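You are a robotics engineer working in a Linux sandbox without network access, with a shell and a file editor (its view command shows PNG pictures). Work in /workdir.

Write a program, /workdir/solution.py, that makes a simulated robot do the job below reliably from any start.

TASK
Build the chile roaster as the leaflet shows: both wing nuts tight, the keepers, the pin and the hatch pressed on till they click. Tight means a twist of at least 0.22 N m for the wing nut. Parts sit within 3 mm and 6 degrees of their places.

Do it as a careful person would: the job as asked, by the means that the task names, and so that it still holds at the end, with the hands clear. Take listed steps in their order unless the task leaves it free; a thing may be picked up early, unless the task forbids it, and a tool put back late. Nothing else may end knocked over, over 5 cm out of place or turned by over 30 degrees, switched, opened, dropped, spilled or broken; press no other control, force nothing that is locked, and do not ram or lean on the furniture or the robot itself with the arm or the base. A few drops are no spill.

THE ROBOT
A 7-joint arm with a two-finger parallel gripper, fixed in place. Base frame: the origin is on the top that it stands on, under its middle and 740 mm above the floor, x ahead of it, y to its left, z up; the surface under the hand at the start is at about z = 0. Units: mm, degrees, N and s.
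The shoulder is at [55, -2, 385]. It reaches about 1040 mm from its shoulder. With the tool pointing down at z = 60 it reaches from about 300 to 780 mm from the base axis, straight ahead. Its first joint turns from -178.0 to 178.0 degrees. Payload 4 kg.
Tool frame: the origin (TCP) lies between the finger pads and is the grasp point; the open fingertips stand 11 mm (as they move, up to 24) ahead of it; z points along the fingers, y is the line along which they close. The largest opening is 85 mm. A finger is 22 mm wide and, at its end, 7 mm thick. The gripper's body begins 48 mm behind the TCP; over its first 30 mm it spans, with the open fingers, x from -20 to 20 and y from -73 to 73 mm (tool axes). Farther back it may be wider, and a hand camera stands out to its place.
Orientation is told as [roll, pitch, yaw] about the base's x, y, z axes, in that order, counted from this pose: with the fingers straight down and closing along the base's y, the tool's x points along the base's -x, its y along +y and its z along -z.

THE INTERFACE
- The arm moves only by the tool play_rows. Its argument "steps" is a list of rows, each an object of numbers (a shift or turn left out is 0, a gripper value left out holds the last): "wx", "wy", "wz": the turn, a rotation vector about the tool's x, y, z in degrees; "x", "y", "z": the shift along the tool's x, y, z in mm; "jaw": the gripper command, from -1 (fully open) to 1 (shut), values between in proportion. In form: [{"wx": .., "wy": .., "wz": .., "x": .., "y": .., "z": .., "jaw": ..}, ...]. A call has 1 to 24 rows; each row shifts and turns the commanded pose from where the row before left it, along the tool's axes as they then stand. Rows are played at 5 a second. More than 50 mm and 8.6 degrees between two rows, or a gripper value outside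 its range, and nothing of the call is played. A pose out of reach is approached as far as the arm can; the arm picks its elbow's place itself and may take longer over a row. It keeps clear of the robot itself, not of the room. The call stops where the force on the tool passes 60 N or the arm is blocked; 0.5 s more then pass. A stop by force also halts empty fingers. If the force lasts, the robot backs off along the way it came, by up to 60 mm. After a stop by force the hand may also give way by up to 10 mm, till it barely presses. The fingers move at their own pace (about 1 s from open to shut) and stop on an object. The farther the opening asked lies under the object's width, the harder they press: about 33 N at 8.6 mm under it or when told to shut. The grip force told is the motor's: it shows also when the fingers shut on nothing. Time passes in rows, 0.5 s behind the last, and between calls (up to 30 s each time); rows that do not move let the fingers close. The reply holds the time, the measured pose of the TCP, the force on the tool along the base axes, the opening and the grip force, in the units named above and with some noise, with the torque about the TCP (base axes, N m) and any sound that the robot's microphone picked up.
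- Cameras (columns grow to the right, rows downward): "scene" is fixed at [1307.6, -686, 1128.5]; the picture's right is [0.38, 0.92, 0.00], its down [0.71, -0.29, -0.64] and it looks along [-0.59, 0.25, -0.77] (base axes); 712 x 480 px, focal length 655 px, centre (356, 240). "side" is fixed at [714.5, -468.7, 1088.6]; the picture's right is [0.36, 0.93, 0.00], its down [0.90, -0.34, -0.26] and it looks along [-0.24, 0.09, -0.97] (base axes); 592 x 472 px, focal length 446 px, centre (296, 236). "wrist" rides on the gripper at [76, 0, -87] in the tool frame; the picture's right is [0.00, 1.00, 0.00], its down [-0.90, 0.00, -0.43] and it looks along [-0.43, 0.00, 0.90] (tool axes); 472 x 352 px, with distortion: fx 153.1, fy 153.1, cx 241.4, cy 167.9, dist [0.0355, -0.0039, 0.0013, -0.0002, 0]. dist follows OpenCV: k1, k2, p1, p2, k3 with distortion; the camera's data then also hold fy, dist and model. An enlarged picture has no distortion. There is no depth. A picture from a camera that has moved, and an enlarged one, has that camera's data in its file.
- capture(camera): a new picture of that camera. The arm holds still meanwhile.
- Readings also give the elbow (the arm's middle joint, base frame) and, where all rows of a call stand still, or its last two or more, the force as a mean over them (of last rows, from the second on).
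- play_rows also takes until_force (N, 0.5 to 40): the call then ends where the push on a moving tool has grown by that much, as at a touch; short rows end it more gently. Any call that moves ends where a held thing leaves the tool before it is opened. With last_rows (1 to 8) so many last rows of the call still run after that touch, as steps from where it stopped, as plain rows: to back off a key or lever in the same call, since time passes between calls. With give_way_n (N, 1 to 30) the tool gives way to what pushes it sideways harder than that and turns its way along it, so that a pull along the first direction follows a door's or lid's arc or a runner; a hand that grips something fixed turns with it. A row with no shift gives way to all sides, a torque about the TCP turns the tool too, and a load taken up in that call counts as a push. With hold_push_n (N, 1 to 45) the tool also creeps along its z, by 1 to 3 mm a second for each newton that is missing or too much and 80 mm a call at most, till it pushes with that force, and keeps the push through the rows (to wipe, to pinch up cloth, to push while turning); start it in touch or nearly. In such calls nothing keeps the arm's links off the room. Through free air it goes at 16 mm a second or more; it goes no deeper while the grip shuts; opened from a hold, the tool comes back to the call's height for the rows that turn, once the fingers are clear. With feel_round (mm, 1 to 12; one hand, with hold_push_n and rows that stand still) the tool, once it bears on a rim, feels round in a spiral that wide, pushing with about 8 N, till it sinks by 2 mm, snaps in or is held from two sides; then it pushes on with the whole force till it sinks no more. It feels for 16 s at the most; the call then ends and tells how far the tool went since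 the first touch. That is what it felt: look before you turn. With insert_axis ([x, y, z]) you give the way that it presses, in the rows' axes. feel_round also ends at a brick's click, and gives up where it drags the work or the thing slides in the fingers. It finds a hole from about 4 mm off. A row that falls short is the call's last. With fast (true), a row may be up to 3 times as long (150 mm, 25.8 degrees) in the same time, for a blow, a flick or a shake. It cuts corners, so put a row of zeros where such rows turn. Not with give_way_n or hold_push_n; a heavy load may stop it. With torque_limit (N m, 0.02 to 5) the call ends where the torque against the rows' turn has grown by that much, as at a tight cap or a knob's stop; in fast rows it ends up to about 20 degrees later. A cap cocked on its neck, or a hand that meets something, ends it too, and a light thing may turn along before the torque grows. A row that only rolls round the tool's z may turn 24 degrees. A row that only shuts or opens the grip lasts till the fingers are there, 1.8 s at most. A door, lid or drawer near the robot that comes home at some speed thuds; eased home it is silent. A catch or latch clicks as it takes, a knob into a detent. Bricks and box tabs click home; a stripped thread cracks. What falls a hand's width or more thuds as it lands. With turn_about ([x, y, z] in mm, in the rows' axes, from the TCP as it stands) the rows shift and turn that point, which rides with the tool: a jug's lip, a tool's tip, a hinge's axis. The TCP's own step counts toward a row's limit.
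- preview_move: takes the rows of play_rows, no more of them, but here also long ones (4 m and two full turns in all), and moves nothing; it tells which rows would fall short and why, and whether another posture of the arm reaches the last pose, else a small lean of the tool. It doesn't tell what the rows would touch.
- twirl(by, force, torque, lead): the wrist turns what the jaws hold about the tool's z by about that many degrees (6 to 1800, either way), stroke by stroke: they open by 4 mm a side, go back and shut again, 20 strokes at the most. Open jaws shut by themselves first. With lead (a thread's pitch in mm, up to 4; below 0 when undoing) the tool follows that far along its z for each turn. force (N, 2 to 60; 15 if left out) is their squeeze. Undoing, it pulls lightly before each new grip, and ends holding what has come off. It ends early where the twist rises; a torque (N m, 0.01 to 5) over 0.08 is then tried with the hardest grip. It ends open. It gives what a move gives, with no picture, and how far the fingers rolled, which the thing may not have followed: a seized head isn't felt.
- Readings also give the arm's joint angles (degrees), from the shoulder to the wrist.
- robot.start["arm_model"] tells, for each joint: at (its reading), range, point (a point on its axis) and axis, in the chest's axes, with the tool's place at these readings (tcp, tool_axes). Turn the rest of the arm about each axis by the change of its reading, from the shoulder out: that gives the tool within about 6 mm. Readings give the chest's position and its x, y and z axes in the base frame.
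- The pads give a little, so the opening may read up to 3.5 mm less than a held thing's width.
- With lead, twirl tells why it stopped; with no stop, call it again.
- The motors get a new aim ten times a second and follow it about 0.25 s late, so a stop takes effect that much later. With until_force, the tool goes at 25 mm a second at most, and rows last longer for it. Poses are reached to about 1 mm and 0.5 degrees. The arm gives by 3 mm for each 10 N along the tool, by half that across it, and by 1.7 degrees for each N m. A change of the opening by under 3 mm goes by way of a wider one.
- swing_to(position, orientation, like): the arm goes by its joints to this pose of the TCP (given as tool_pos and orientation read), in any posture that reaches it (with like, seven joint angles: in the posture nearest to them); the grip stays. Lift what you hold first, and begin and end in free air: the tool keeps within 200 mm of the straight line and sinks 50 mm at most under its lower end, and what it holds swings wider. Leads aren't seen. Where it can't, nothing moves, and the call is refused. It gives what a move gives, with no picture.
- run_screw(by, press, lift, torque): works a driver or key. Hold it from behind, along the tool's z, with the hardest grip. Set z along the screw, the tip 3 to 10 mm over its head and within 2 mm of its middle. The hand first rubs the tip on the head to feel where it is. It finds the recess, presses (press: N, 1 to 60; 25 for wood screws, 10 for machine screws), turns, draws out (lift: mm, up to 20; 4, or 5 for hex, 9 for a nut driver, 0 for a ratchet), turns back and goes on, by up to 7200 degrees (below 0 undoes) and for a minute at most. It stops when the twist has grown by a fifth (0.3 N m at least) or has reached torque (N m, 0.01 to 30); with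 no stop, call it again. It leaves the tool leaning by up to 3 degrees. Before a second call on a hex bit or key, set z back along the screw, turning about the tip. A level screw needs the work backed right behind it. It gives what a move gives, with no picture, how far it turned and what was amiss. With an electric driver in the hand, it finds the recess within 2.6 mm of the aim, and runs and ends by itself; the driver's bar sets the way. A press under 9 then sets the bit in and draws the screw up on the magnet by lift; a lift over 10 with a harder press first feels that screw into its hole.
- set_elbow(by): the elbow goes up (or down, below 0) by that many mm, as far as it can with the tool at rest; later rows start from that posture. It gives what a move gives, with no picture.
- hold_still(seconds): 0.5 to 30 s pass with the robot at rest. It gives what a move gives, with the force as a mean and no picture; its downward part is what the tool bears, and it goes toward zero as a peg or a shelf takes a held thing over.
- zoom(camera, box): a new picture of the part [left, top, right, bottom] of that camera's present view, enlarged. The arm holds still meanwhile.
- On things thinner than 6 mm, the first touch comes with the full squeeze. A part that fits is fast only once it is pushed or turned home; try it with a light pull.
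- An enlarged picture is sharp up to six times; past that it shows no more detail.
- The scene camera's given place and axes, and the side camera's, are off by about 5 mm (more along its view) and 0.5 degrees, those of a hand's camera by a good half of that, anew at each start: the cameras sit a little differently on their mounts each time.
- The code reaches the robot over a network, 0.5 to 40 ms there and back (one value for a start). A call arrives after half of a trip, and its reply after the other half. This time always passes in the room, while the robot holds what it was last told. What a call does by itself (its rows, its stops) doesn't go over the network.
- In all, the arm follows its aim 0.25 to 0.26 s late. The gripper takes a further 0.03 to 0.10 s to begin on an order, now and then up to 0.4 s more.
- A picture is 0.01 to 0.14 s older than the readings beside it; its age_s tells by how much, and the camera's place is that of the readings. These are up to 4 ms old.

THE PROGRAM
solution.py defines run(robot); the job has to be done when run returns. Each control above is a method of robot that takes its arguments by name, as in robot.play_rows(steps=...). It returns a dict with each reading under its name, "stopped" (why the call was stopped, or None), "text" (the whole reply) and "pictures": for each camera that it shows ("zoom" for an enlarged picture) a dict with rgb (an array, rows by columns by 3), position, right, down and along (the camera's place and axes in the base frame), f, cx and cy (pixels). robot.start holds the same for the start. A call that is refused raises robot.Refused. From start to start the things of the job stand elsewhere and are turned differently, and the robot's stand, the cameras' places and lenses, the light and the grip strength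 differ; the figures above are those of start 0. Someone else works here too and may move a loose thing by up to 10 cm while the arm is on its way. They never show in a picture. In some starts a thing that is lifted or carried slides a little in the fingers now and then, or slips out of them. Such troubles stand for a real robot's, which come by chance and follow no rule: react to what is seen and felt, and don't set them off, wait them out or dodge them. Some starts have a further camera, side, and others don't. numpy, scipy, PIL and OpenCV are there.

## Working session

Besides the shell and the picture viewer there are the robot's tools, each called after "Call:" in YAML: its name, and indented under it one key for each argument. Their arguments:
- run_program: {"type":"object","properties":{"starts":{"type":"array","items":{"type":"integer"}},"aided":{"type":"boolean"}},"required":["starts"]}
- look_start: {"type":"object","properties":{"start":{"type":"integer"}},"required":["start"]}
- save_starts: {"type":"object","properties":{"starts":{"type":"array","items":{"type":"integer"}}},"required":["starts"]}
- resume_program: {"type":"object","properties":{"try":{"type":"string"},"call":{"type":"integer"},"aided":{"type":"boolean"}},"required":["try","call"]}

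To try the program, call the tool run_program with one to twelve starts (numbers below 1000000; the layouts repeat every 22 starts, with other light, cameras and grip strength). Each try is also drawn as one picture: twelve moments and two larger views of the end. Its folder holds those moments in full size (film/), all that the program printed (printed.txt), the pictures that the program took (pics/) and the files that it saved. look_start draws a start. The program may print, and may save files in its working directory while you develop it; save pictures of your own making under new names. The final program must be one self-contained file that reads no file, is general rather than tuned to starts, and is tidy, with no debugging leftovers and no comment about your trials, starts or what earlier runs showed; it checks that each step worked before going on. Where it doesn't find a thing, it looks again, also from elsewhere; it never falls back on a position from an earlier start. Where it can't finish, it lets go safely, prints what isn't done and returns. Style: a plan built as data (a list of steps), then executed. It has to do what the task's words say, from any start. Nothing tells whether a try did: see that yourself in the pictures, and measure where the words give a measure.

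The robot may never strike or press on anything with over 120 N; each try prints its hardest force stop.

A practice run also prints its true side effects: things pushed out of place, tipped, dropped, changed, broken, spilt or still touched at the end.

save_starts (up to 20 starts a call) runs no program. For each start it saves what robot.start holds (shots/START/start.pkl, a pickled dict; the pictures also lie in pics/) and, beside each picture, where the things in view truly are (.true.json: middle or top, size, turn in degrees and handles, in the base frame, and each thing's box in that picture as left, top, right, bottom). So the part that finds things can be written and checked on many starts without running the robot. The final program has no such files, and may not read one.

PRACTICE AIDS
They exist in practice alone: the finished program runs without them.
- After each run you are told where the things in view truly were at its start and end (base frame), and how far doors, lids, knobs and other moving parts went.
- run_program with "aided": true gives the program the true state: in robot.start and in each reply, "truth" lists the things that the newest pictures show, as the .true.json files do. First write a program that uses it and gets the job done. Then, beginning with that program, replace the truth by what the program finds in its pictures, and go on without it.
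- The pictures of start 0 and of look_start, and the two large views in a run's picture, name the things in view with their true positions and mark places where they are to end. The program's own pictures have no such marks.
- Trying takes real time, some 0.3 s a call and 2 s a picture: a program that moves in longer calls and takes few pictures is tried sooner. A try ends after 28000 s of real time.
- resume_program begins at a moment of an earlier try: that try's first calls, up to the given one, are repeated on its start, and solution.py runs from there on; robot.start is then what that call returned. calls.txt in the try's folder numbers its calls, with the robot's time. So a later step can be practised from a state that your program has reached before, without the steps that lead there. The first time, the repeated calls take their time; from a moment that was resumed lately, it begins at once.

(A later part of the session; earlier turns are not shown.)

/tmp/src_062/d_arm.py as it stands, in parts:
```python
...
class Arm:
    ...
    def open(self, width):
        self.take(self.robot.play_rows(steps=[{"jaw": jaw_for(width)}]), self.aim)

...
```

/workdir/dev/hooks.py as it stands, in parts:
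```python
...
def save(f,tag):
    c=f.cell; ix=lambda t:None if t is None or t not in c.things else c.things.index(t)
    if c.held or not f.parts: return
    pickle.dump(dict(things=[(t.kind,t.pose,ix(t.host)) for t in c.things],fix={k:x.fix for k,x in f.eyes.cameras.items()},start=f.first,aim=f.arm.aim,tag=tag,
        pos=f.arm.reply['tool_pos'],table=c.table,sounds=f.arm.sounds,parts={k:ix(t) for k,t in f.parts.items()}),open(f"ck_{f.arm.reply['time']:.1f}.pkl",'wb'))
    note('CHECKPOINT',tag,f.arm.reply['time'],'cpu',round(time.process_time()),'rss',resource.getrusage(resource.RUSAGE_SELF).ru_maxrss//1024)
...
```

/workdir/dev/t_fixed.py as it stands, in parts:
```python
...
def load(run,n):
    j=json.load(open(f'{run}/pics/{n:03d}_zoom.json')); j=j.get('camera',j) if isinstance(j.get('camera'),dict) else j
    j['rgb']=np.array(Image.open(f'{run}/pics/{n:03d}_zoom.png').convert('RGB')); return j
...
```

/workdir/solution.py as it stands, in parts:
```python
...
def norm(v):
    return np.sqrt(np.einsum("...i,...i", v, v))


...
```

```bash
cd /workdir; sed -n 1,330p src/h_skills.py
```

```text
# ----------------------------------------------------------------------------
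# Fetching a part and fitting it, and setting things right after a setback.
# ----------------------------------------------------------------------------

GIVE = 0.7           # the arm gives by up to so many mm for each N
HOME = 3.5           # a part that stops this near to its place is taken to be in


class Fitter:
    """parts: what is fitted so far, by name; clicked: those held by a catch; jobs: the work on each nut.

    The part in hand goes from source to goal.
    """

    def __init__(self, robot):
        self.cell = Cell(robot)
        self.arm, self.eyes = self.cell.arm, Eyes(self.cell)
        self.survey, self.parts, self.clicked, self.jobs = Survey(self.eyes), {}, [], {}
        self.grip = self.source = self.goal = self.holder_home = None
        self.heard, self.begun, self.shoved = 0, set(), collections.Counter()

    def carry_on(self):
        """Notes where the held thing is now, and checks that it is still held."""
        thing = self.cell.held
        thing.pose = self.arm.pose @ self.cell.in_hand
        if self.arm.is_empty or "left the tool" in (self.arm.stopped or ""):
            raise Setback(f"the {thing.kind} slipped out")

    def present_grip(self):
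        return replace(self.grip, pose=inverse(self.cell.in_hand))

    def take_hold(self, thing):
        cell, arm, grip = self.cell, self.arm, self.grip
        arm.open(grip.width + grip.spare)
        cell.travel(thing.pose @ grip.pose @ shift(0, 0, -STAND_OFF))
        if not thing.host:
            self.eyes.confirm(thing)
        tool = thing.pose @ grip.pose
        arm.move(tool @ shift(0, 0, 10 - STAND_OFF))
        arm.line(tool, 5, rest=1, until_force=6)
        if apart(arm.pose, tool)[0] < 4:
            arm.shut()
        note("gripped", arm.width, grip.width, (inverse(tool) @ arm.pose)[:3, 3], arm.force)
        if arm.is_empty or abs(arm.width - grip.width) > 3.5:
            self.open_and_leave()
            if not thing.host:
                cell.things.remove(thing)
            raise Setback(f"the fingers missed the {thing.kind}")
        cell.in_hand = shift((inverse(arm.pose) @ tool)[:3, 3] * (1, 0, 1)) @ inverse(grip.pose)

    def open_and_leave(self):
        self.arm.open(self.grip.width + self.grip.spare)
        self.cell.held = None
        self.arm.move(self.arm.pose @ shift(0, 0, -STAND_OFF), 15, rest=2)

    def pick(self, thing):
        """Grips the thing and lifts it off its station, but not into anything that stands over it."""
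        cell, arm = self.cell, self.arm
        self.take_hold(thing)
        cell.held = thing
        path = [shift(-self.source.way * up) @ arm.aim for up in np.arange(1.5, self.source.stroke + 16, 2)]
        rooms = [cell.room(cell.moving(tool), 4) for tool in path] + [-np.inf]
        top = next(i for i, room in enumerate(rooms) if room > 0 and rooms[i + 1] < min(room - 0.2, 3) or i == len(path) - 1)
        arm.move(path[top], 10, rest=2)

    def stops(self, thing, rests, spots=4, step=45):
        """Stations on the table where the thing may be put down to be gripped anew.

        A keeper and a lying pin are lower than a slanted fingertip, so they are let go just over the table.
        """
        cell, stations = self.cell, []
        for (cost, spot), rest, yaw in itertools.product(cell.free_spots(thing, spots), rests, range(0, 360, step)):
            rolls = thing.kind == "pin" and abs(rest[2, 2]) < 0.5
            spins, slack = range(0, 360, 30) if rolls else [0], 8.5 * (rolls or thing.kind == "keeper")
            place = shift(*spot, 0) @ turn(Z, yaw) @ rest
            stations += [Station(cell.one("stand"), place @ turn(Z, spin), stroke=10, cost=cost, slack=slack) for spin in spins]
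        return [station for station in stations if cell.room([(thing.shape, station.pose)], 8, [thing]) >= 8]

    def shifts(self, thing):
        """Moves over the table after which a thing can be gripped, or at least drawn nearer, with their costs."""
        cell, inward = self.cell, unit((SHOULDER - thing.middle) * (1, 1, 0))

        def is_open(start, move):
            return cell.room([(thing.shape, shift(start + t * move) @ thing.pose) for t in np.arange(1, 7) / 6], 3, [thing]) >= 3

        for move in prism([point for radius in (30, 50, 80, 130) for point in circle(radius, n=18)], 2, [0]):
            cost = cell.spot_costs(thing, (thing.middle + move)[None, :2], -30)[0]
            if cost < np.inf and is_open(0, move):
                ends = [shift(move - short * unit(move)) @ turn_about(thing.middle, Z, angle) @ thing.pose
                        for short, angle in ((8, 0), (18, 15), (18, -15))]
                misses = sum(not can_grip(cell, thing, end) for end in ends)
                if misses < 3 or any(is_open(move, apply(turn(Z, angle), 130 * inward)) for angle in (0, 25, -25)):
                    yield cost + 1.7 * misses, move

    def shoves(self, thing):
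        """Ways to shift a thing with the shut fingertips: the tool at the start and the move, the best first."""
        cell, hand, tools = self.cell, hand_at(0), []
        aside = cross(unit((thing.middle - SHOULDER) * (1, 1, 0)), Z)
        for lean, slant, spin in itertools.product(range(0, 70, 10), range(-32, 33, 8), (0, 90, -90)):
            tool = turn(Z, slant) @ turn(aside, lean) @ frame(aside, -Z) @ turn(Z, spin)
            tool = placed(tool, thing.middle - apply(tool, (0, 0, tip_reach(0))))
            tool = shift(0, 0, 3 - lowest([(hand, tool)])) @ tool
            if cell.can_reach(tool) and apply(tool, (0, 0, tip_reach(0)))[2] < 14:
                tools.append(((lean / 40) ** 2 + abs(slant) / 60 + abs(spin) / 200, tool))
        pairs = itertools.product(tools, self.shifts(thing))
        for (_, tool), (_, move) in sorted(pairs, key=lambda pair: pair[0][0] + pair[1][0]):
            while posture(tool) is not None and gap(hand, tool, thing.shape, thing.pose, 5) < 5:
                tool = shift(-2 * unit(move)) @ tool
            path = [shift(share * move + up * Z) @ tool for share in (0, 1, 0.4, 0.7) for up in (0, 30)]
            if all(cell.room([(hand, step)], 4, [thing]) >= 4 and cell.can_reach(step) for step in path):
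                yield tool, move

    def shove(self, things):
        """Shifts one of these things, which no grip can take as they lie, to a better place; it is then to be found anew.

        The holder is set aside instead if that was begun before, or if shifting doesn't help.
        """
        cell, arm = self.cell, self.arm
        self.shoved[things[0].kind] += 1
        if (self.holder_home or self.shoved[things[0].kind] > 3) and self.make_way(things[0]):
            return
        for thing, tool, move in ((thing, *shove) for thing in things for shove in self.shoves(thing)):
            arm.shut()
            cell.travel(shift(0, 0, 30) @ tool)
            if arm.line(tool, 5, until_force=4):
                arm.line(shift(move + Z) @ tool, 5, until_force=9)
            note("shove", move, arm.pose[:3, 3] - tool[:3, 3], angle_between(tool[:3, 2], -Z), arm.force, arm.stopped)
            arm.move(shift(30 * Z - 4 * unit(move)) @ arm.pose, 10)
            cell.things.remove(thing)
            return
        if not self.make_way(things[0]):
            cell.things.remove(things[0])

    def make_way(self, thing):
        """Sets the holder aside if it is bare and stands next to this thing; returns whether it did."""
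        for holder in self.cell.every("holder"):
            bare = self.cell.room([(holder.shape, holder.pose)], 3, [holder]) >= 3
            stops = [stop for stop in self.stops(holder, [ORIGIN]) if norm(stop.pose[:3, 3] - thing.middle) > 230]
            if bare and stops and 0 < norm(holder.middle - thing.middle) < 200:
                self.holder_home = self.holder_home or Station(self.cell.one("stand"), holder.pose, stroke=10)
                self.fetch("holder", stops)
                self.put_down(self.goal)
                return True
        return False

    def put_holder_back(self):
        holders, home = self.cell.every("holder"), self.holder_home
        if home and not any(max(apart(holder.pose, home.pose)) < 12 for holder in holders):
            self.fetch("holder", [home])
            self.put_down(home)

    def routes(self, things, goals, makeshift=False, all_the_way=True):
        """For each thing that can be taken to a goal: the cost, the first grip, where that leads, the start and the thing.

        If it needn't go all the way, any better place on the table will do.
        """
        for thing in things:
            source = Station(self.cell.one("stand"), thing.pose, stroke=6)
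            if apart(thing.pose, goals[0].pose)[0] < goals[0].stroke:
                source = replace(goals[0], place=inverse(goals[0].host.pose) @ thing.pose)
            rests = FIRM_RESTS[thing.kind]
            if makeshift and thing.lies_flat:
                rests = [*rests, shift(-thing.middle * (1, 1, 0)) @ thing.pose]
            stops = self.stops(thing, rests, 8, 15) if makeshift else self.stops(thing, rests)
            if not all_the_way:
                cost = self.cell.spot_costs(thing, thing.middle[None, :2])[0]
                stops = [stop for stop in self.stops(thing, rests) if stop.cost < cost - 1]
            with contextlib.suppress(Setback):
                yield *find_route(self.cell, thing, source, stops, goals * all_the_way, makeshift), source, thing

    def fetch(self, kind, goals):
        """Takes the handiest loose part of this kind, with a grip that suits one of the goals."""
        loose = [thing for thing in self.cell.every(kind) if not thing.host]
        if not loose:
            raise Setback(f"no {kind} is found")
        loose = [thing for thing in loose if apart(thing.pose, goals[0].pose)[0] < 60] or loose
        for _ in range(5):
            routes = (list(self.routes(loose, goals)) or list(self.routes(loose, goals, makeshift=True))
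                      or list(self.routes(loose, goals, makeshift=True, all_the_way=False)))
            if not routes:
                break
            _, self.grip, self.goal, self.source, thing = min(routes, key=lambda route: route[0])
            note("route", kind, _, "lean", angle_between((thing.pose @ self.grip.pose)[:3, 2], -Z), angle_between((self.goal.pose @ self.grip.pose)[:3, 2], -Z), self.grip.width, self.grip.spare, self.goal in goals, thing.pose[2, :3], self.goal.pose[2, :3])
            self.pick(thing)
            if self.goal in goals:
                return thing
            self.put_down(self.goal)
            loose = [thing]
        self.shove(loose)
        raise Setback(f"no grip leads the {kind} to its place")

    def tool_for(self, station, short):
        return shift(-station.way * short) @ station.pose @ inverse(self.cell.in_hand)

    def offset(self, station):
        """How far the held thing is short of the station, and beside the way there."""
        self.carry_on()
        miss = self.cell.held.pose[:3, 3] - station.pose[:3, 3]
        return -miss @ station.way, miss - station.way * (miss @ station.way)

    def hover(self, station):
        """A pose of the tool short of the station, raised as far as need be for its camera to see what it holds."""
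        cell, options = self.cell, []
        for up in (0, 25, 50):
            tool = shift(0, 0, up) @ self.tool_for(station, station.stroke + 14)
            cell.held.pose = tool @ cell.in_hand
            if not up or cell.can_reach(tool):
                options.append((self.eyes.share_seen("wrist", cell.held, tool) - up / 300, up, tool))
        note("hover", [option[0] for option in options])
        return max(options)[2]

    def centre_on(self, station, onward, aside=0 * X):
        """Moves the held thing onward, and most of the way to the station's axis or to a line this far aside of it."""
        self.arm.move(shift(station.way * onward + 0.7 * (aside - self.offset(station)[1])) @ self.arm.aim, 5, rest=1)

    def bring(self, station):
        """Takes the held thing to just short of where it goes in, by what the cameras see of both."""
        cell = self.cell
        cell.travel(self.hover(station))
        self.carry_on()
        self.eyes.sight()
        grip = self.present_grip()
        if max(apart(grip.pose, self.grip.pose)) > 2.5 and awkwardness(cell, cell.held, station, grip, -2) is None:
            raise Setback(f"the {cell.held.kind} has slid too far in the fingers")
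        self.arm.move(self.tool_for(station, station.stroke + 7), 8, rest=1)
        for _ in range(2):
            self.centre_on(station, 2)
        note("over", self.offset(station))

    def push(self, station, force, past, stride=2.5, **options):
        """Moves the held thing in until it meets this force or is this far past its place; returns how far short it is."""
        arm = self.arm
        arm.line(shift(station.way * (self.offset(station)[0] + past)) @ arm.aim, stride, until_force=force, **options)
        note("pushed", force, self.offset(station), arm.force, arm.width, arm.stopped and arm.stopped[18:50])
        return self.offset(station)[0]

    def let_go(self, lead):
        """Opens the fingers with the tool's aim this far ahead of the tool, and draws back."""
        self.arm.move(placed(self.arm.aim, self.arm.pose[:3, 3] + lead), rest=1)
        self.carry_on()
        self.open_and_leave()

    def put_down(self, station):
        """Lowers the held thing until it bears, or the fingertips all but touch the table."""
        thing = self.cell.held
        release = replace(station, slack=0).release(thing.shape, self.grip) or station
        self.cell.travel(self.tool_for(release, station.stroke + 20))
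        self.push(release, 2.5, min(8, lowest([(hand_at(self.arm.width), self.tool_for(release, 0))]) - 0.5))
        self.let_go(0 * Z)
        thing.pose = shift((thing.pose - release.pose)[:3, 3] * (1, 1, 0)) @ station.pose
        self.eyes.confirm(thing)

    def has_clicked(self):
        """Whether the part that is being put in was last heard to click."""
        return self.arm.sounds[self.heard:][-1:] in (["snap"], ["click"])

    def side_steps(self, station):
        """Lifts the held part off the rim where it has caught, and sets it over a new spot each time that it's asked."""
        ring = prism(circle(1.4, n=7)[[0, 3, 6, 2, 5, 1, 4]], 2, [0])
        for aside in [0 * X, *apply(frame(station.pose[:3, 1], station.way), ring)]:
            self.centre_on(station, -2.5, aside)
            self.centre_on(station, 0.5, aside)
            yield True

    def press_home(self, station, click):
        """Presses the held part in, trying and feeling for its place if need be; returns whether it is in."""
        arm, side_steps = self.arm, self.side_steps(station)
        short = self.push(station, 4, 5)
        while short > station.stroke - 3.5 and next(side_steps, False):
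            short = self.push(station, 3, 5, 1.5)
        if short > HOME and not self.has_clicked():
            arm.press(station.way, 9, feel_round=3)
            short = self.offset(station)[0]
            note("felt", self.offset(station), arm.force, arm.stopped, arm.sounds)
        for force in (10, 16, 26):
            if click and not self.has_clicked() and -HOME - 1.5 < short < HOME + 3:
                short = self.push(station, force, min(short, 0) + 2 + force * GIVE)
        return self.has_clicked() if click else abs(short) < HOME

    def relieve(self, station, unloaded):
        """Yields to what pushes the held part across its way."""
        arm = self.arm
        for _ in range(4):
            arm.follow([arm.aim], rest=2)
            load = arm.force - unloaded
            load -= station.way * (load @ station.way)
            note("  load", load @ station.pose[:3, :3], self.offset(station)[1] @ station.pose[:3, :3])
            if norm(load) < 1.2:
                return
            arm.move(shift(0.25 * load) @ arm.aim)

    def slide_home(self, station):
        """Slides the held part, which meets no stop, to its place; returns whether it is there."""
        arm, side_steps = self.arm, self.side_steps(station)
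        arm.follow([arm.aim], rest=3)
        unloaded, short = arm.force, self.offset(station)[0]
        for _ in range(16):
            before, short = short, self.push(station, 2.5, 0, 1.5)
            self.relieve(station, unloaded)
            caught = before - short < 0.7 and short > station.stroke - 6
            if abs(short) < 0.8 or caught and not next(side_steps, False):
                break
        note("slid", self.offset(station))
        return abs(self.offset(station)[0]) < 2

    def draw_back(self, station):
        self.arm.move(shift(-station.way * (station.stroke + 14 - self.offset(station)[0])) @ self.arm.aim, 5)

    def insert(self, station, step):
        for _ in range(3):
            self.bring(station)
            self.heard = len(self.arm.sounds)
            if self.slide_home(station) if step.slides else self.press_home(station, step.click):
                return
            self.draw_back(station)
        raise Setback(f"the {step.kind} doesn't go in")

    def mount(self, step):
        cell, host = self.cell, self.parts[step.host]
        goals = [Station(host, step.place @ turn(Z, angle), step.along, step.stroke) for angle in step.twins]
        if host.kind == "drum":
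            self.level(host, 2.5 if step in self.begun else 6)
        self.begun.add(step)
        if all(thing.host for thing in cell.every(step.kind)):
            cell.things.append(Thing(step.kind, goals[0].pose))
            self.eyes.inspect(cell.things[-1], goals[0])
        thing = self.fetch(step.kind, goals)
        station = self.goal
```

```bash
cd /workdir/runs/063_start290; ls pics | grep png | sed -n 28,70p | tr '\n' ' '; python - <<'E'
import json,glob
for f in sorted(glob.glob('pics/*.json')):
    n=int(f.split('/')[1].split('_')[0])
    if 50<=n<=125:
        d=json.load(open(f)); print(f,[round(v) for v in d['position']],[round(v,2) for v in d['along']])
E
ls film
```

```text
033_zoom.png 036_zoom.png 037_zoom.png 038_zoom.png 039_zoom.png 043_zoom.png 044_zoom.png 045_zoom.png 046_zoom.png 051_zoom.png 052_zoom.png 053_zoom.png 060_zoom.png 071_zoom.png 072_zoom.png 073_zoom.png 074_zoom.png 075_zoom.png 076_zoom.png 077_zoom.png 078_zoom.png 079_zoom.png 080_zoom.png 081_zoom.png 082_zoom.png 083_zoom.png 084_zoom.png 085_zoom.png 086_zoom.png 087_zoom.png 088_zoom.png 089_zoom.png 090_zoom.png 091_zoom.png 092_zoom.png 094_zoom.png 095_zoom.png 096_zoom.png 1000_zoom.png 1001_zoom.png 1002_zoom.png 1003_zoom.png 1004_zoom.png pics/051_zoom.json [-516, 675, 929] [0.74, -0.26, -0.62]
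pics/052_zoom.json [530, 695, 1087] [0.0, -0.31, -0.95]
pics/053_zoom.json [118, 420, 283] [0.31, -0.31, -0.9]
pics/060_zoom.json [612, 225, 252] [0.24, -0.36, -0.9]
pics/071_zoom.json [618, 195, 335] [0.31, -0.3, -0.9]
pics/072_zoom.json [618, 195, 335] [0.31, -0.3, -0.9]
pics/073_zoom.json [618, 195, 335] [0.31, -0.3, -0.9]
pics/074_zoom.json [618, 195, 335] [0.31, -0.3, -0.9]
pics/075_zoom.json [-516, 675, 929] [0.74, -0.26, -0.62]
pics/076_zoom.json [-516, 675, 929] [0.74, -0.26, -0.62]
pics/077_zoom.json [-516, 675, 929] [0.74, -0.26, -0.62]
pics/078_zoom.json [-516, 675, 929] [0.74, -0.26, -0.62]
pics/079_zoom.json [-516, 675, 929] [0.74, -0.26, -0.62]
pics/080_zoom.json [-516, 675, 929] [0.74, -0.26, -0.62]
pics/081_zoom.json [-516, 675, 929] [0.74, -0.26, -0.62]
pics/082_zoom.json [-516, 675, 929] [0.74, -0.26, -0.62]
pics/083_zoom.json [-516, 675, 929] [0.74, -0.26, -0.62]
pics/084_zoom.json [530, 695, 1087] [0.0, -0.31, -0.95]
pics/085_zoom.json [530, 695, 1087] [0.0, -0.31, -0.95]
pics/086_zoom.json [530, 695, 1087] [0.0, -0.31, -0.95]
pics/087_zoom.json [530, 695, 1087] [0.0, -0.31, -0.95]
pics/088_zoom.json [530, 695, 1087] [0.0, -0.31, -0.95]
pics/089_zoom.json [530, 695, 1087] [0.0, -0.31, -0.95]
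pics/090_zoom.json [530, 695, 1087] [0.0, -0.31, -0.95]
pics/091_zoom.json [530, 695, 1087] [0.0, -0.31, -0.95]
pics/092_zoom.json [530, 695, 1087] [0.0, -0.31, -0.95]
pics/094_zoom.json [-516, 675, 929] [0.74, -0.26, -0.62]
pics/095_zoom.json [530, 695, 1087] [0.0, -0.31, -0.95]
pics/096_zoom.json [660, 224, 304] [0.31, -0.3, -0.9]
pics/104_zoom.json [309, 456, 252] [-0.42, -0.0, -0.91]
pics/115_zoom.json [512, 432, 336] [-0.14, -0.4, -0.91]
pics/116_zoom.json [512, 432, 336] [-0.14, -0.4, -0.91]
pics/117_zoom.json [512, 432, 336] [-0.14, -0.4, -0.91]
pics/118_zoom.json [512, 432, 336] [-0.14, -0.4, -0.9]
pics/119_zoom.json [-516, 675, 929] [0.74, -0.26, -0.62]
pics/120_zoom.json [-516, 675, 929] [0.74, -0.26, -0.62]
pics/121_zoom.json [-516, 675, 929] [0.74, -0.26, -0.62]
pics/122_zoom.json [-516, 675, 929] [0.74, -0.26, -0.62]
pics/123_zoom.json [-516, 675, 929] [0.74, -0.26, -0.62]
pics/124_zoom.json [-516, 675, 929] [0.74, -0.26, -0.62]
pics/125_zoom.json [-516, 675, 929] [0.74, -0.26, -0.62]
00_0s.png
01_54s.png
02_78s.png
03_119s.png
04_173s.png
05_241s.png
06_300s.png
07_418s.png
08_575s.png
09_747s.png
10_830s.png
11_962s.png
```

```bash
cd /workdir/runs/063_start290; python - <<'E'
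from PIL import Image
ims=[Image.open(f).convert('RGB') for f in ['film/02_78s.png','pics/104_zoom.png','film/03_119s.png']]
H=420
ims=[i.resize((int(i.width*H/i.height),H)) for i in ims]
m=Image.new('RGB',(sum(i.width for i in ims),H)); x=0
for i in ims: m.paste(i,(x,0)); x+=i.width
m.save('/tmp/loss290.png')
E
python - <<'E'
import numpy as np
# true end places from run 063: base, yaw, uprights, spreader, drum, crank, nuts, keepers, hatch, pin
R={
288:((398,404),[(515,419),(281,390)],(399,404),(382,402),(264,387),[(524,419),(273,389)],[(490,416),(306,393)],(399,405),(271,388)),
289:((436,401),[(554,394),(319,408)],(437,400),(419,402),(300,408),[(562,393),(311,408)],[(529,396),(344,407)],(437,402),(308,408)),
291:((381,373),[(498,387),(264,359)],(380,372),(363,371),(244,355),[(506,387),(255,358)],[(473,384),(289,362)],(380,373),(252,357)),
294:((425,304),[(543,300),(308,308)],(425,304),(408,304),(288,307),[(551,300),(299,308)],[(518,301),(333,307)],(425,303),(297,307)),
296:((391,354),[(509,357),(273,352)],(391,355),(374,354),(253,352),[(517,356),(265,353)],[(484,356),(298,353)],(392,355),(263,352)),
298:((520,229),[(638,229),(403,229)],(520,229),(503,229),(384,227),[(646,229),(394,229)],[(613,229),(428,229)],(521,233),(392,229)),
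300:((441,387),[(559,394),(324,381)],(441,387),(424,386),(305,379),[(567,394),(315,380)],[(534,392),(349,382)],(442,388),(313,380)),
301:((550,179),[(666,196),(433,161)],(550,179),(533,176),(414,158),[(674,197),(425,160)],[(642,193),(458,165)],(551,177),(423,158)),
303:((484,316),[(601,334),(368,298)],(485,317),(468,313),(349,294),[(609,335),(360,297)],[(576,330),(393,302)],(485,316),(358,295)),
304:((464,406),[(582,414),(347,398)],(465,406),(447,405),(329,396),[(590,415),(338,398)],[(557,413),(372,400)],(465,408),(336,397)),
}
np.set_printoptions(precision=1,suppress=True,linewidth=220)
for s,(b,u,sp,d,c,n,k,h,p) in R.items():
    ax=np.subtract(u[0],u[1])+np.subtract(n[0],n[1]); ax=ax/np.linalg.norm(ax); M=np.array([ax,[-ax[1],ax[0]]])
    f=lambda q,o=b:M@np.subtract(q,o)
    print(s,'up',f(u[0]),f(u[1]),'spr',f(sp),'drum',f(d),'keep',f(k[0]),f(k[1]),'crank-drum',f(c,d),'pin-drum',f(p,d),'hatch-drum',f(h,d))
E
cd /workdir; cmp solution.py runs/063_start304/solution.py && echo "solution.py is the file that ran"; grep -n "note(\|open(\|truth\|pickle\|imwrite\|\.save(\|start [0-9]\|trial\|debug" solution.py | grep -v "arm.open\|def open\|self.open\|is_open"; grep -n "print(" solution.py
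```

```text
288 up [118.    0.8] [-117.8    0.2] spr [ 1.  -0.1] drum [-16.1  -0.1] keep [92.8  0.8] [-92.7   0.2] crank-drum [-118.9   -0.6] pin-drum [-111.9   -0.5] hatch-drum [17.2  0.9]
289 up [118.2   0. ] [-117.2    0. ] spr [ 1.1 -0.9] drum [-17.  -0.] keep [93.1  0.5] [-92.2   0.5] crank-drum [-119.1   -1.1] pin-drum [-111.2   -0.6] hatch-drum [18.   1.1]
291 up [117.8   0.2] [-117.8   -0.2] spr [-1.1 -0.9] drum [-18.1   0.1] keep [92.7  0.2] [-92.7  -0.2] crank-drum [-120.1   -2. ] pin-drum [-111.9   -0.9] hatch-drum [17.1  0. ]
294 up [118.1  -0.1] [-117.1    0.2] spr [0. 0.] drum [-17.   -0.6] keep [93.   0.1] [-92.  -0.] crank-drum [-120.    -0.9] pin-drum [-111.    -0.6] hatch-drum [17.  -0.4]
296 up [118.    1.1] [-118.    -0.1] spr [0. 1.] drum [-17.    0.3] keep [93.   0.5] [-93.    0.5] crank-drum [-121.   -0.] pin-drum [-111.    -0.2] hatch-drum [18.   0.7]
298 up [118.   0.] [-117.    0.] spr [0. 0.] drum [-17.   0.] keep [93.  0.] [-92.   0.] crank-drum [-119.   -2.] pin-drum [-111.    0.] hatch-drum [18.  4.]
300 up [118.2   0.5] [-117.2    0.5] spr [0. 0.] drum [-17.   -0.1] keep [93.1 -0.2] [-92.1   0.1] crank-drum [-119.2   -0.4] pin-drum [-111.2    0.2] hatch-drum [18.1  1. ]
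301 up [117.2  -0.3] [-118.4   -0.5] spr [0. 0.] drum [-17.3  -0.5] keep [93.1  0.3] [-93.1  -0.3] crank-drum [-120.4   -0.2] pin-drum [-111.5   -1.6] hatch-drum [18.  -1.7]
303 up [118.4   0. ] [-117.4   -0.2] spr [1.1 0.8] drum [-16.3  -0.5] keep [93.1 -0.1] [-92.1  -0. ] crank-drum [-120.5   -0.7] pin-drum [-111.5   -1.1] hatch-drum [17.3  0.4]
304 up [118.3   0. ] [-117.3   -0.1] spr [ 1.  -0.1] drum [-17.    0.2] keep [93.3  0.7] [-92.2   0.2] crank-drum [-118.3   -1. ] pin-drum [-111.3   -0.5] hatch-drum [18.2  1.8]
solution.py is the file that ran
1442:        trials = moves(noise[:, :3] * np.clip(600 / shape.radius, 3, 14), middles + noise[:, 3:] * (3 + shape.radius / 20)) @ parents
1443:        trials[:, 2, 3] -= np.minimum(0, floors(trials)) * free
1444:        scores = likeness(clues, trials).reshape(len(poses), children) * np.where(loose, 0.85, 1)[:, None]
1446:        poses, loose = trials[best * children + scores[best].argmax(1)], loose[best]
2594:        print(f"The {self.nut} took a twist of {fitter.jobs[nut].tightness:.2f} N m.")
2665:            print(f"{step.name}: {trouble}")
2672:    print("Not done: " + ", ".join(step.name for step in todo) if todo else "The roaster is built.")
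```

View /tmp/loss290.png

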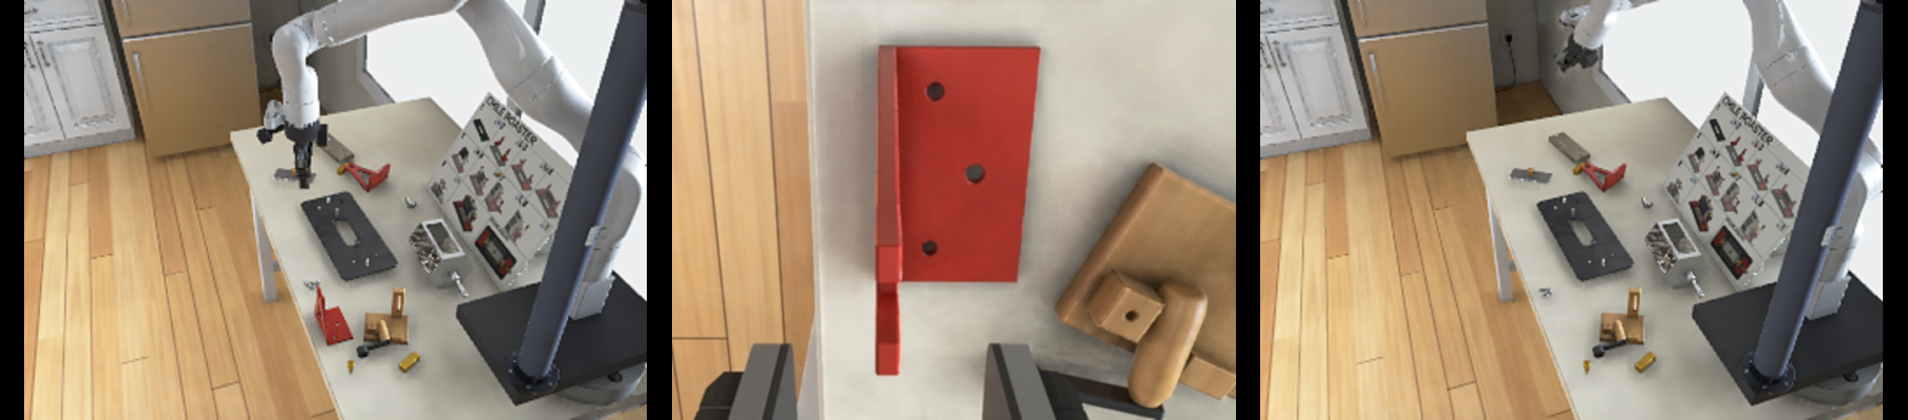

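View /workdir/runs/063_start298/film.png

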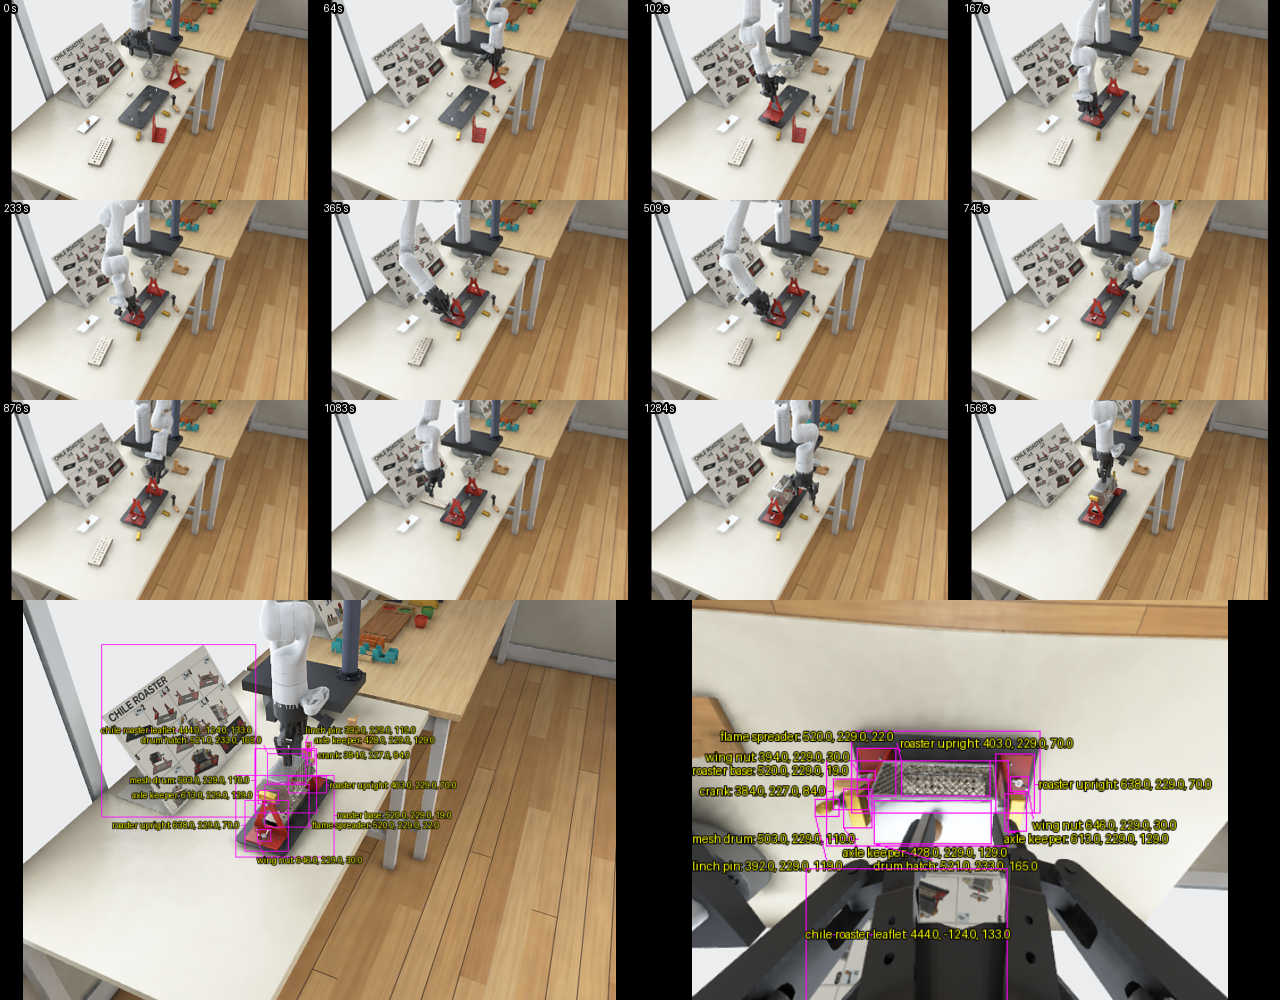

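```bash
cd /workdir; python - <<'E'
import json,glob
for s in (14,36,58,3,25):
    for f in glob.glob(f'shots/{s}/**/*.true.json',recursive=True):
        d=json.load(open(f)); items=d if isinstance(d,list) else d.get('things',d)
        for t in (items if isinstance(items,list) else []):
            if 'holder' in str(t.get('name','')): print(s,f,{k:t[k] for k in t if k!='box'})
E
cmp solution.py /tmp/built_063.py && echo final-ok
```

```text
14 shots/14/pics/000_wrist.true.json {'name': 'crank holder', 'centre': [65.0, 425.0, 46.0], 'size': [70.0, 90.0, 92.0], 'yaw': 177.0, 'tilt': 0, 'foot_top_z': [0.0, 92.0]}
14 shots/14/pics/000_side.true.json {'name': 'crank holder', 'centre': [65.0, 425.0, 46.0], 'size': [70.0, 90.0, 92.0], 'yaw': 177.0, 'tilt': 0, 'foot_top_z': [0.0, 92.0]}
14 shots/14/pics/000_scene.true.json {'name': 'crank holder', 'centre': [65.0, 425.0, 46.0], 'size': [70.0, 90.0, 92.0], 'yaw': 177.0, 'tilt': 0, 'foot_top_z': [0.0, 92.0]}
3 shots/3/pics/000_wrist.true.json {'name': 'crank holder', 'centre': [95.0, 390.0, 46.0], 'size': [70.0, 90.0, 92.0], 'yaw': 180.0, 'tilt': 0, 'foot_top_z': [0.0, 92.0]}
3 shots/3/pics/000_side.true.json {'name': 'crank holder', 'centre': [95.0, 390.0, 46.0], 'size': [70.0, 90.0, 92.0], 'yaw': 180.0, 'tilt': 0, 'foot_top_z': [0.0, 92.0]}
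3 shots/3/pics/000_scene.true.json {'name': 'crank holder', 'centre': [95.0, 390.0, 46.0], 'size': [70.0, 90.0, 92.0], 'yaw': 180.0, 'tilt': 0, 'foot_top_z': [0.0, 92.0]}
final-ok
```

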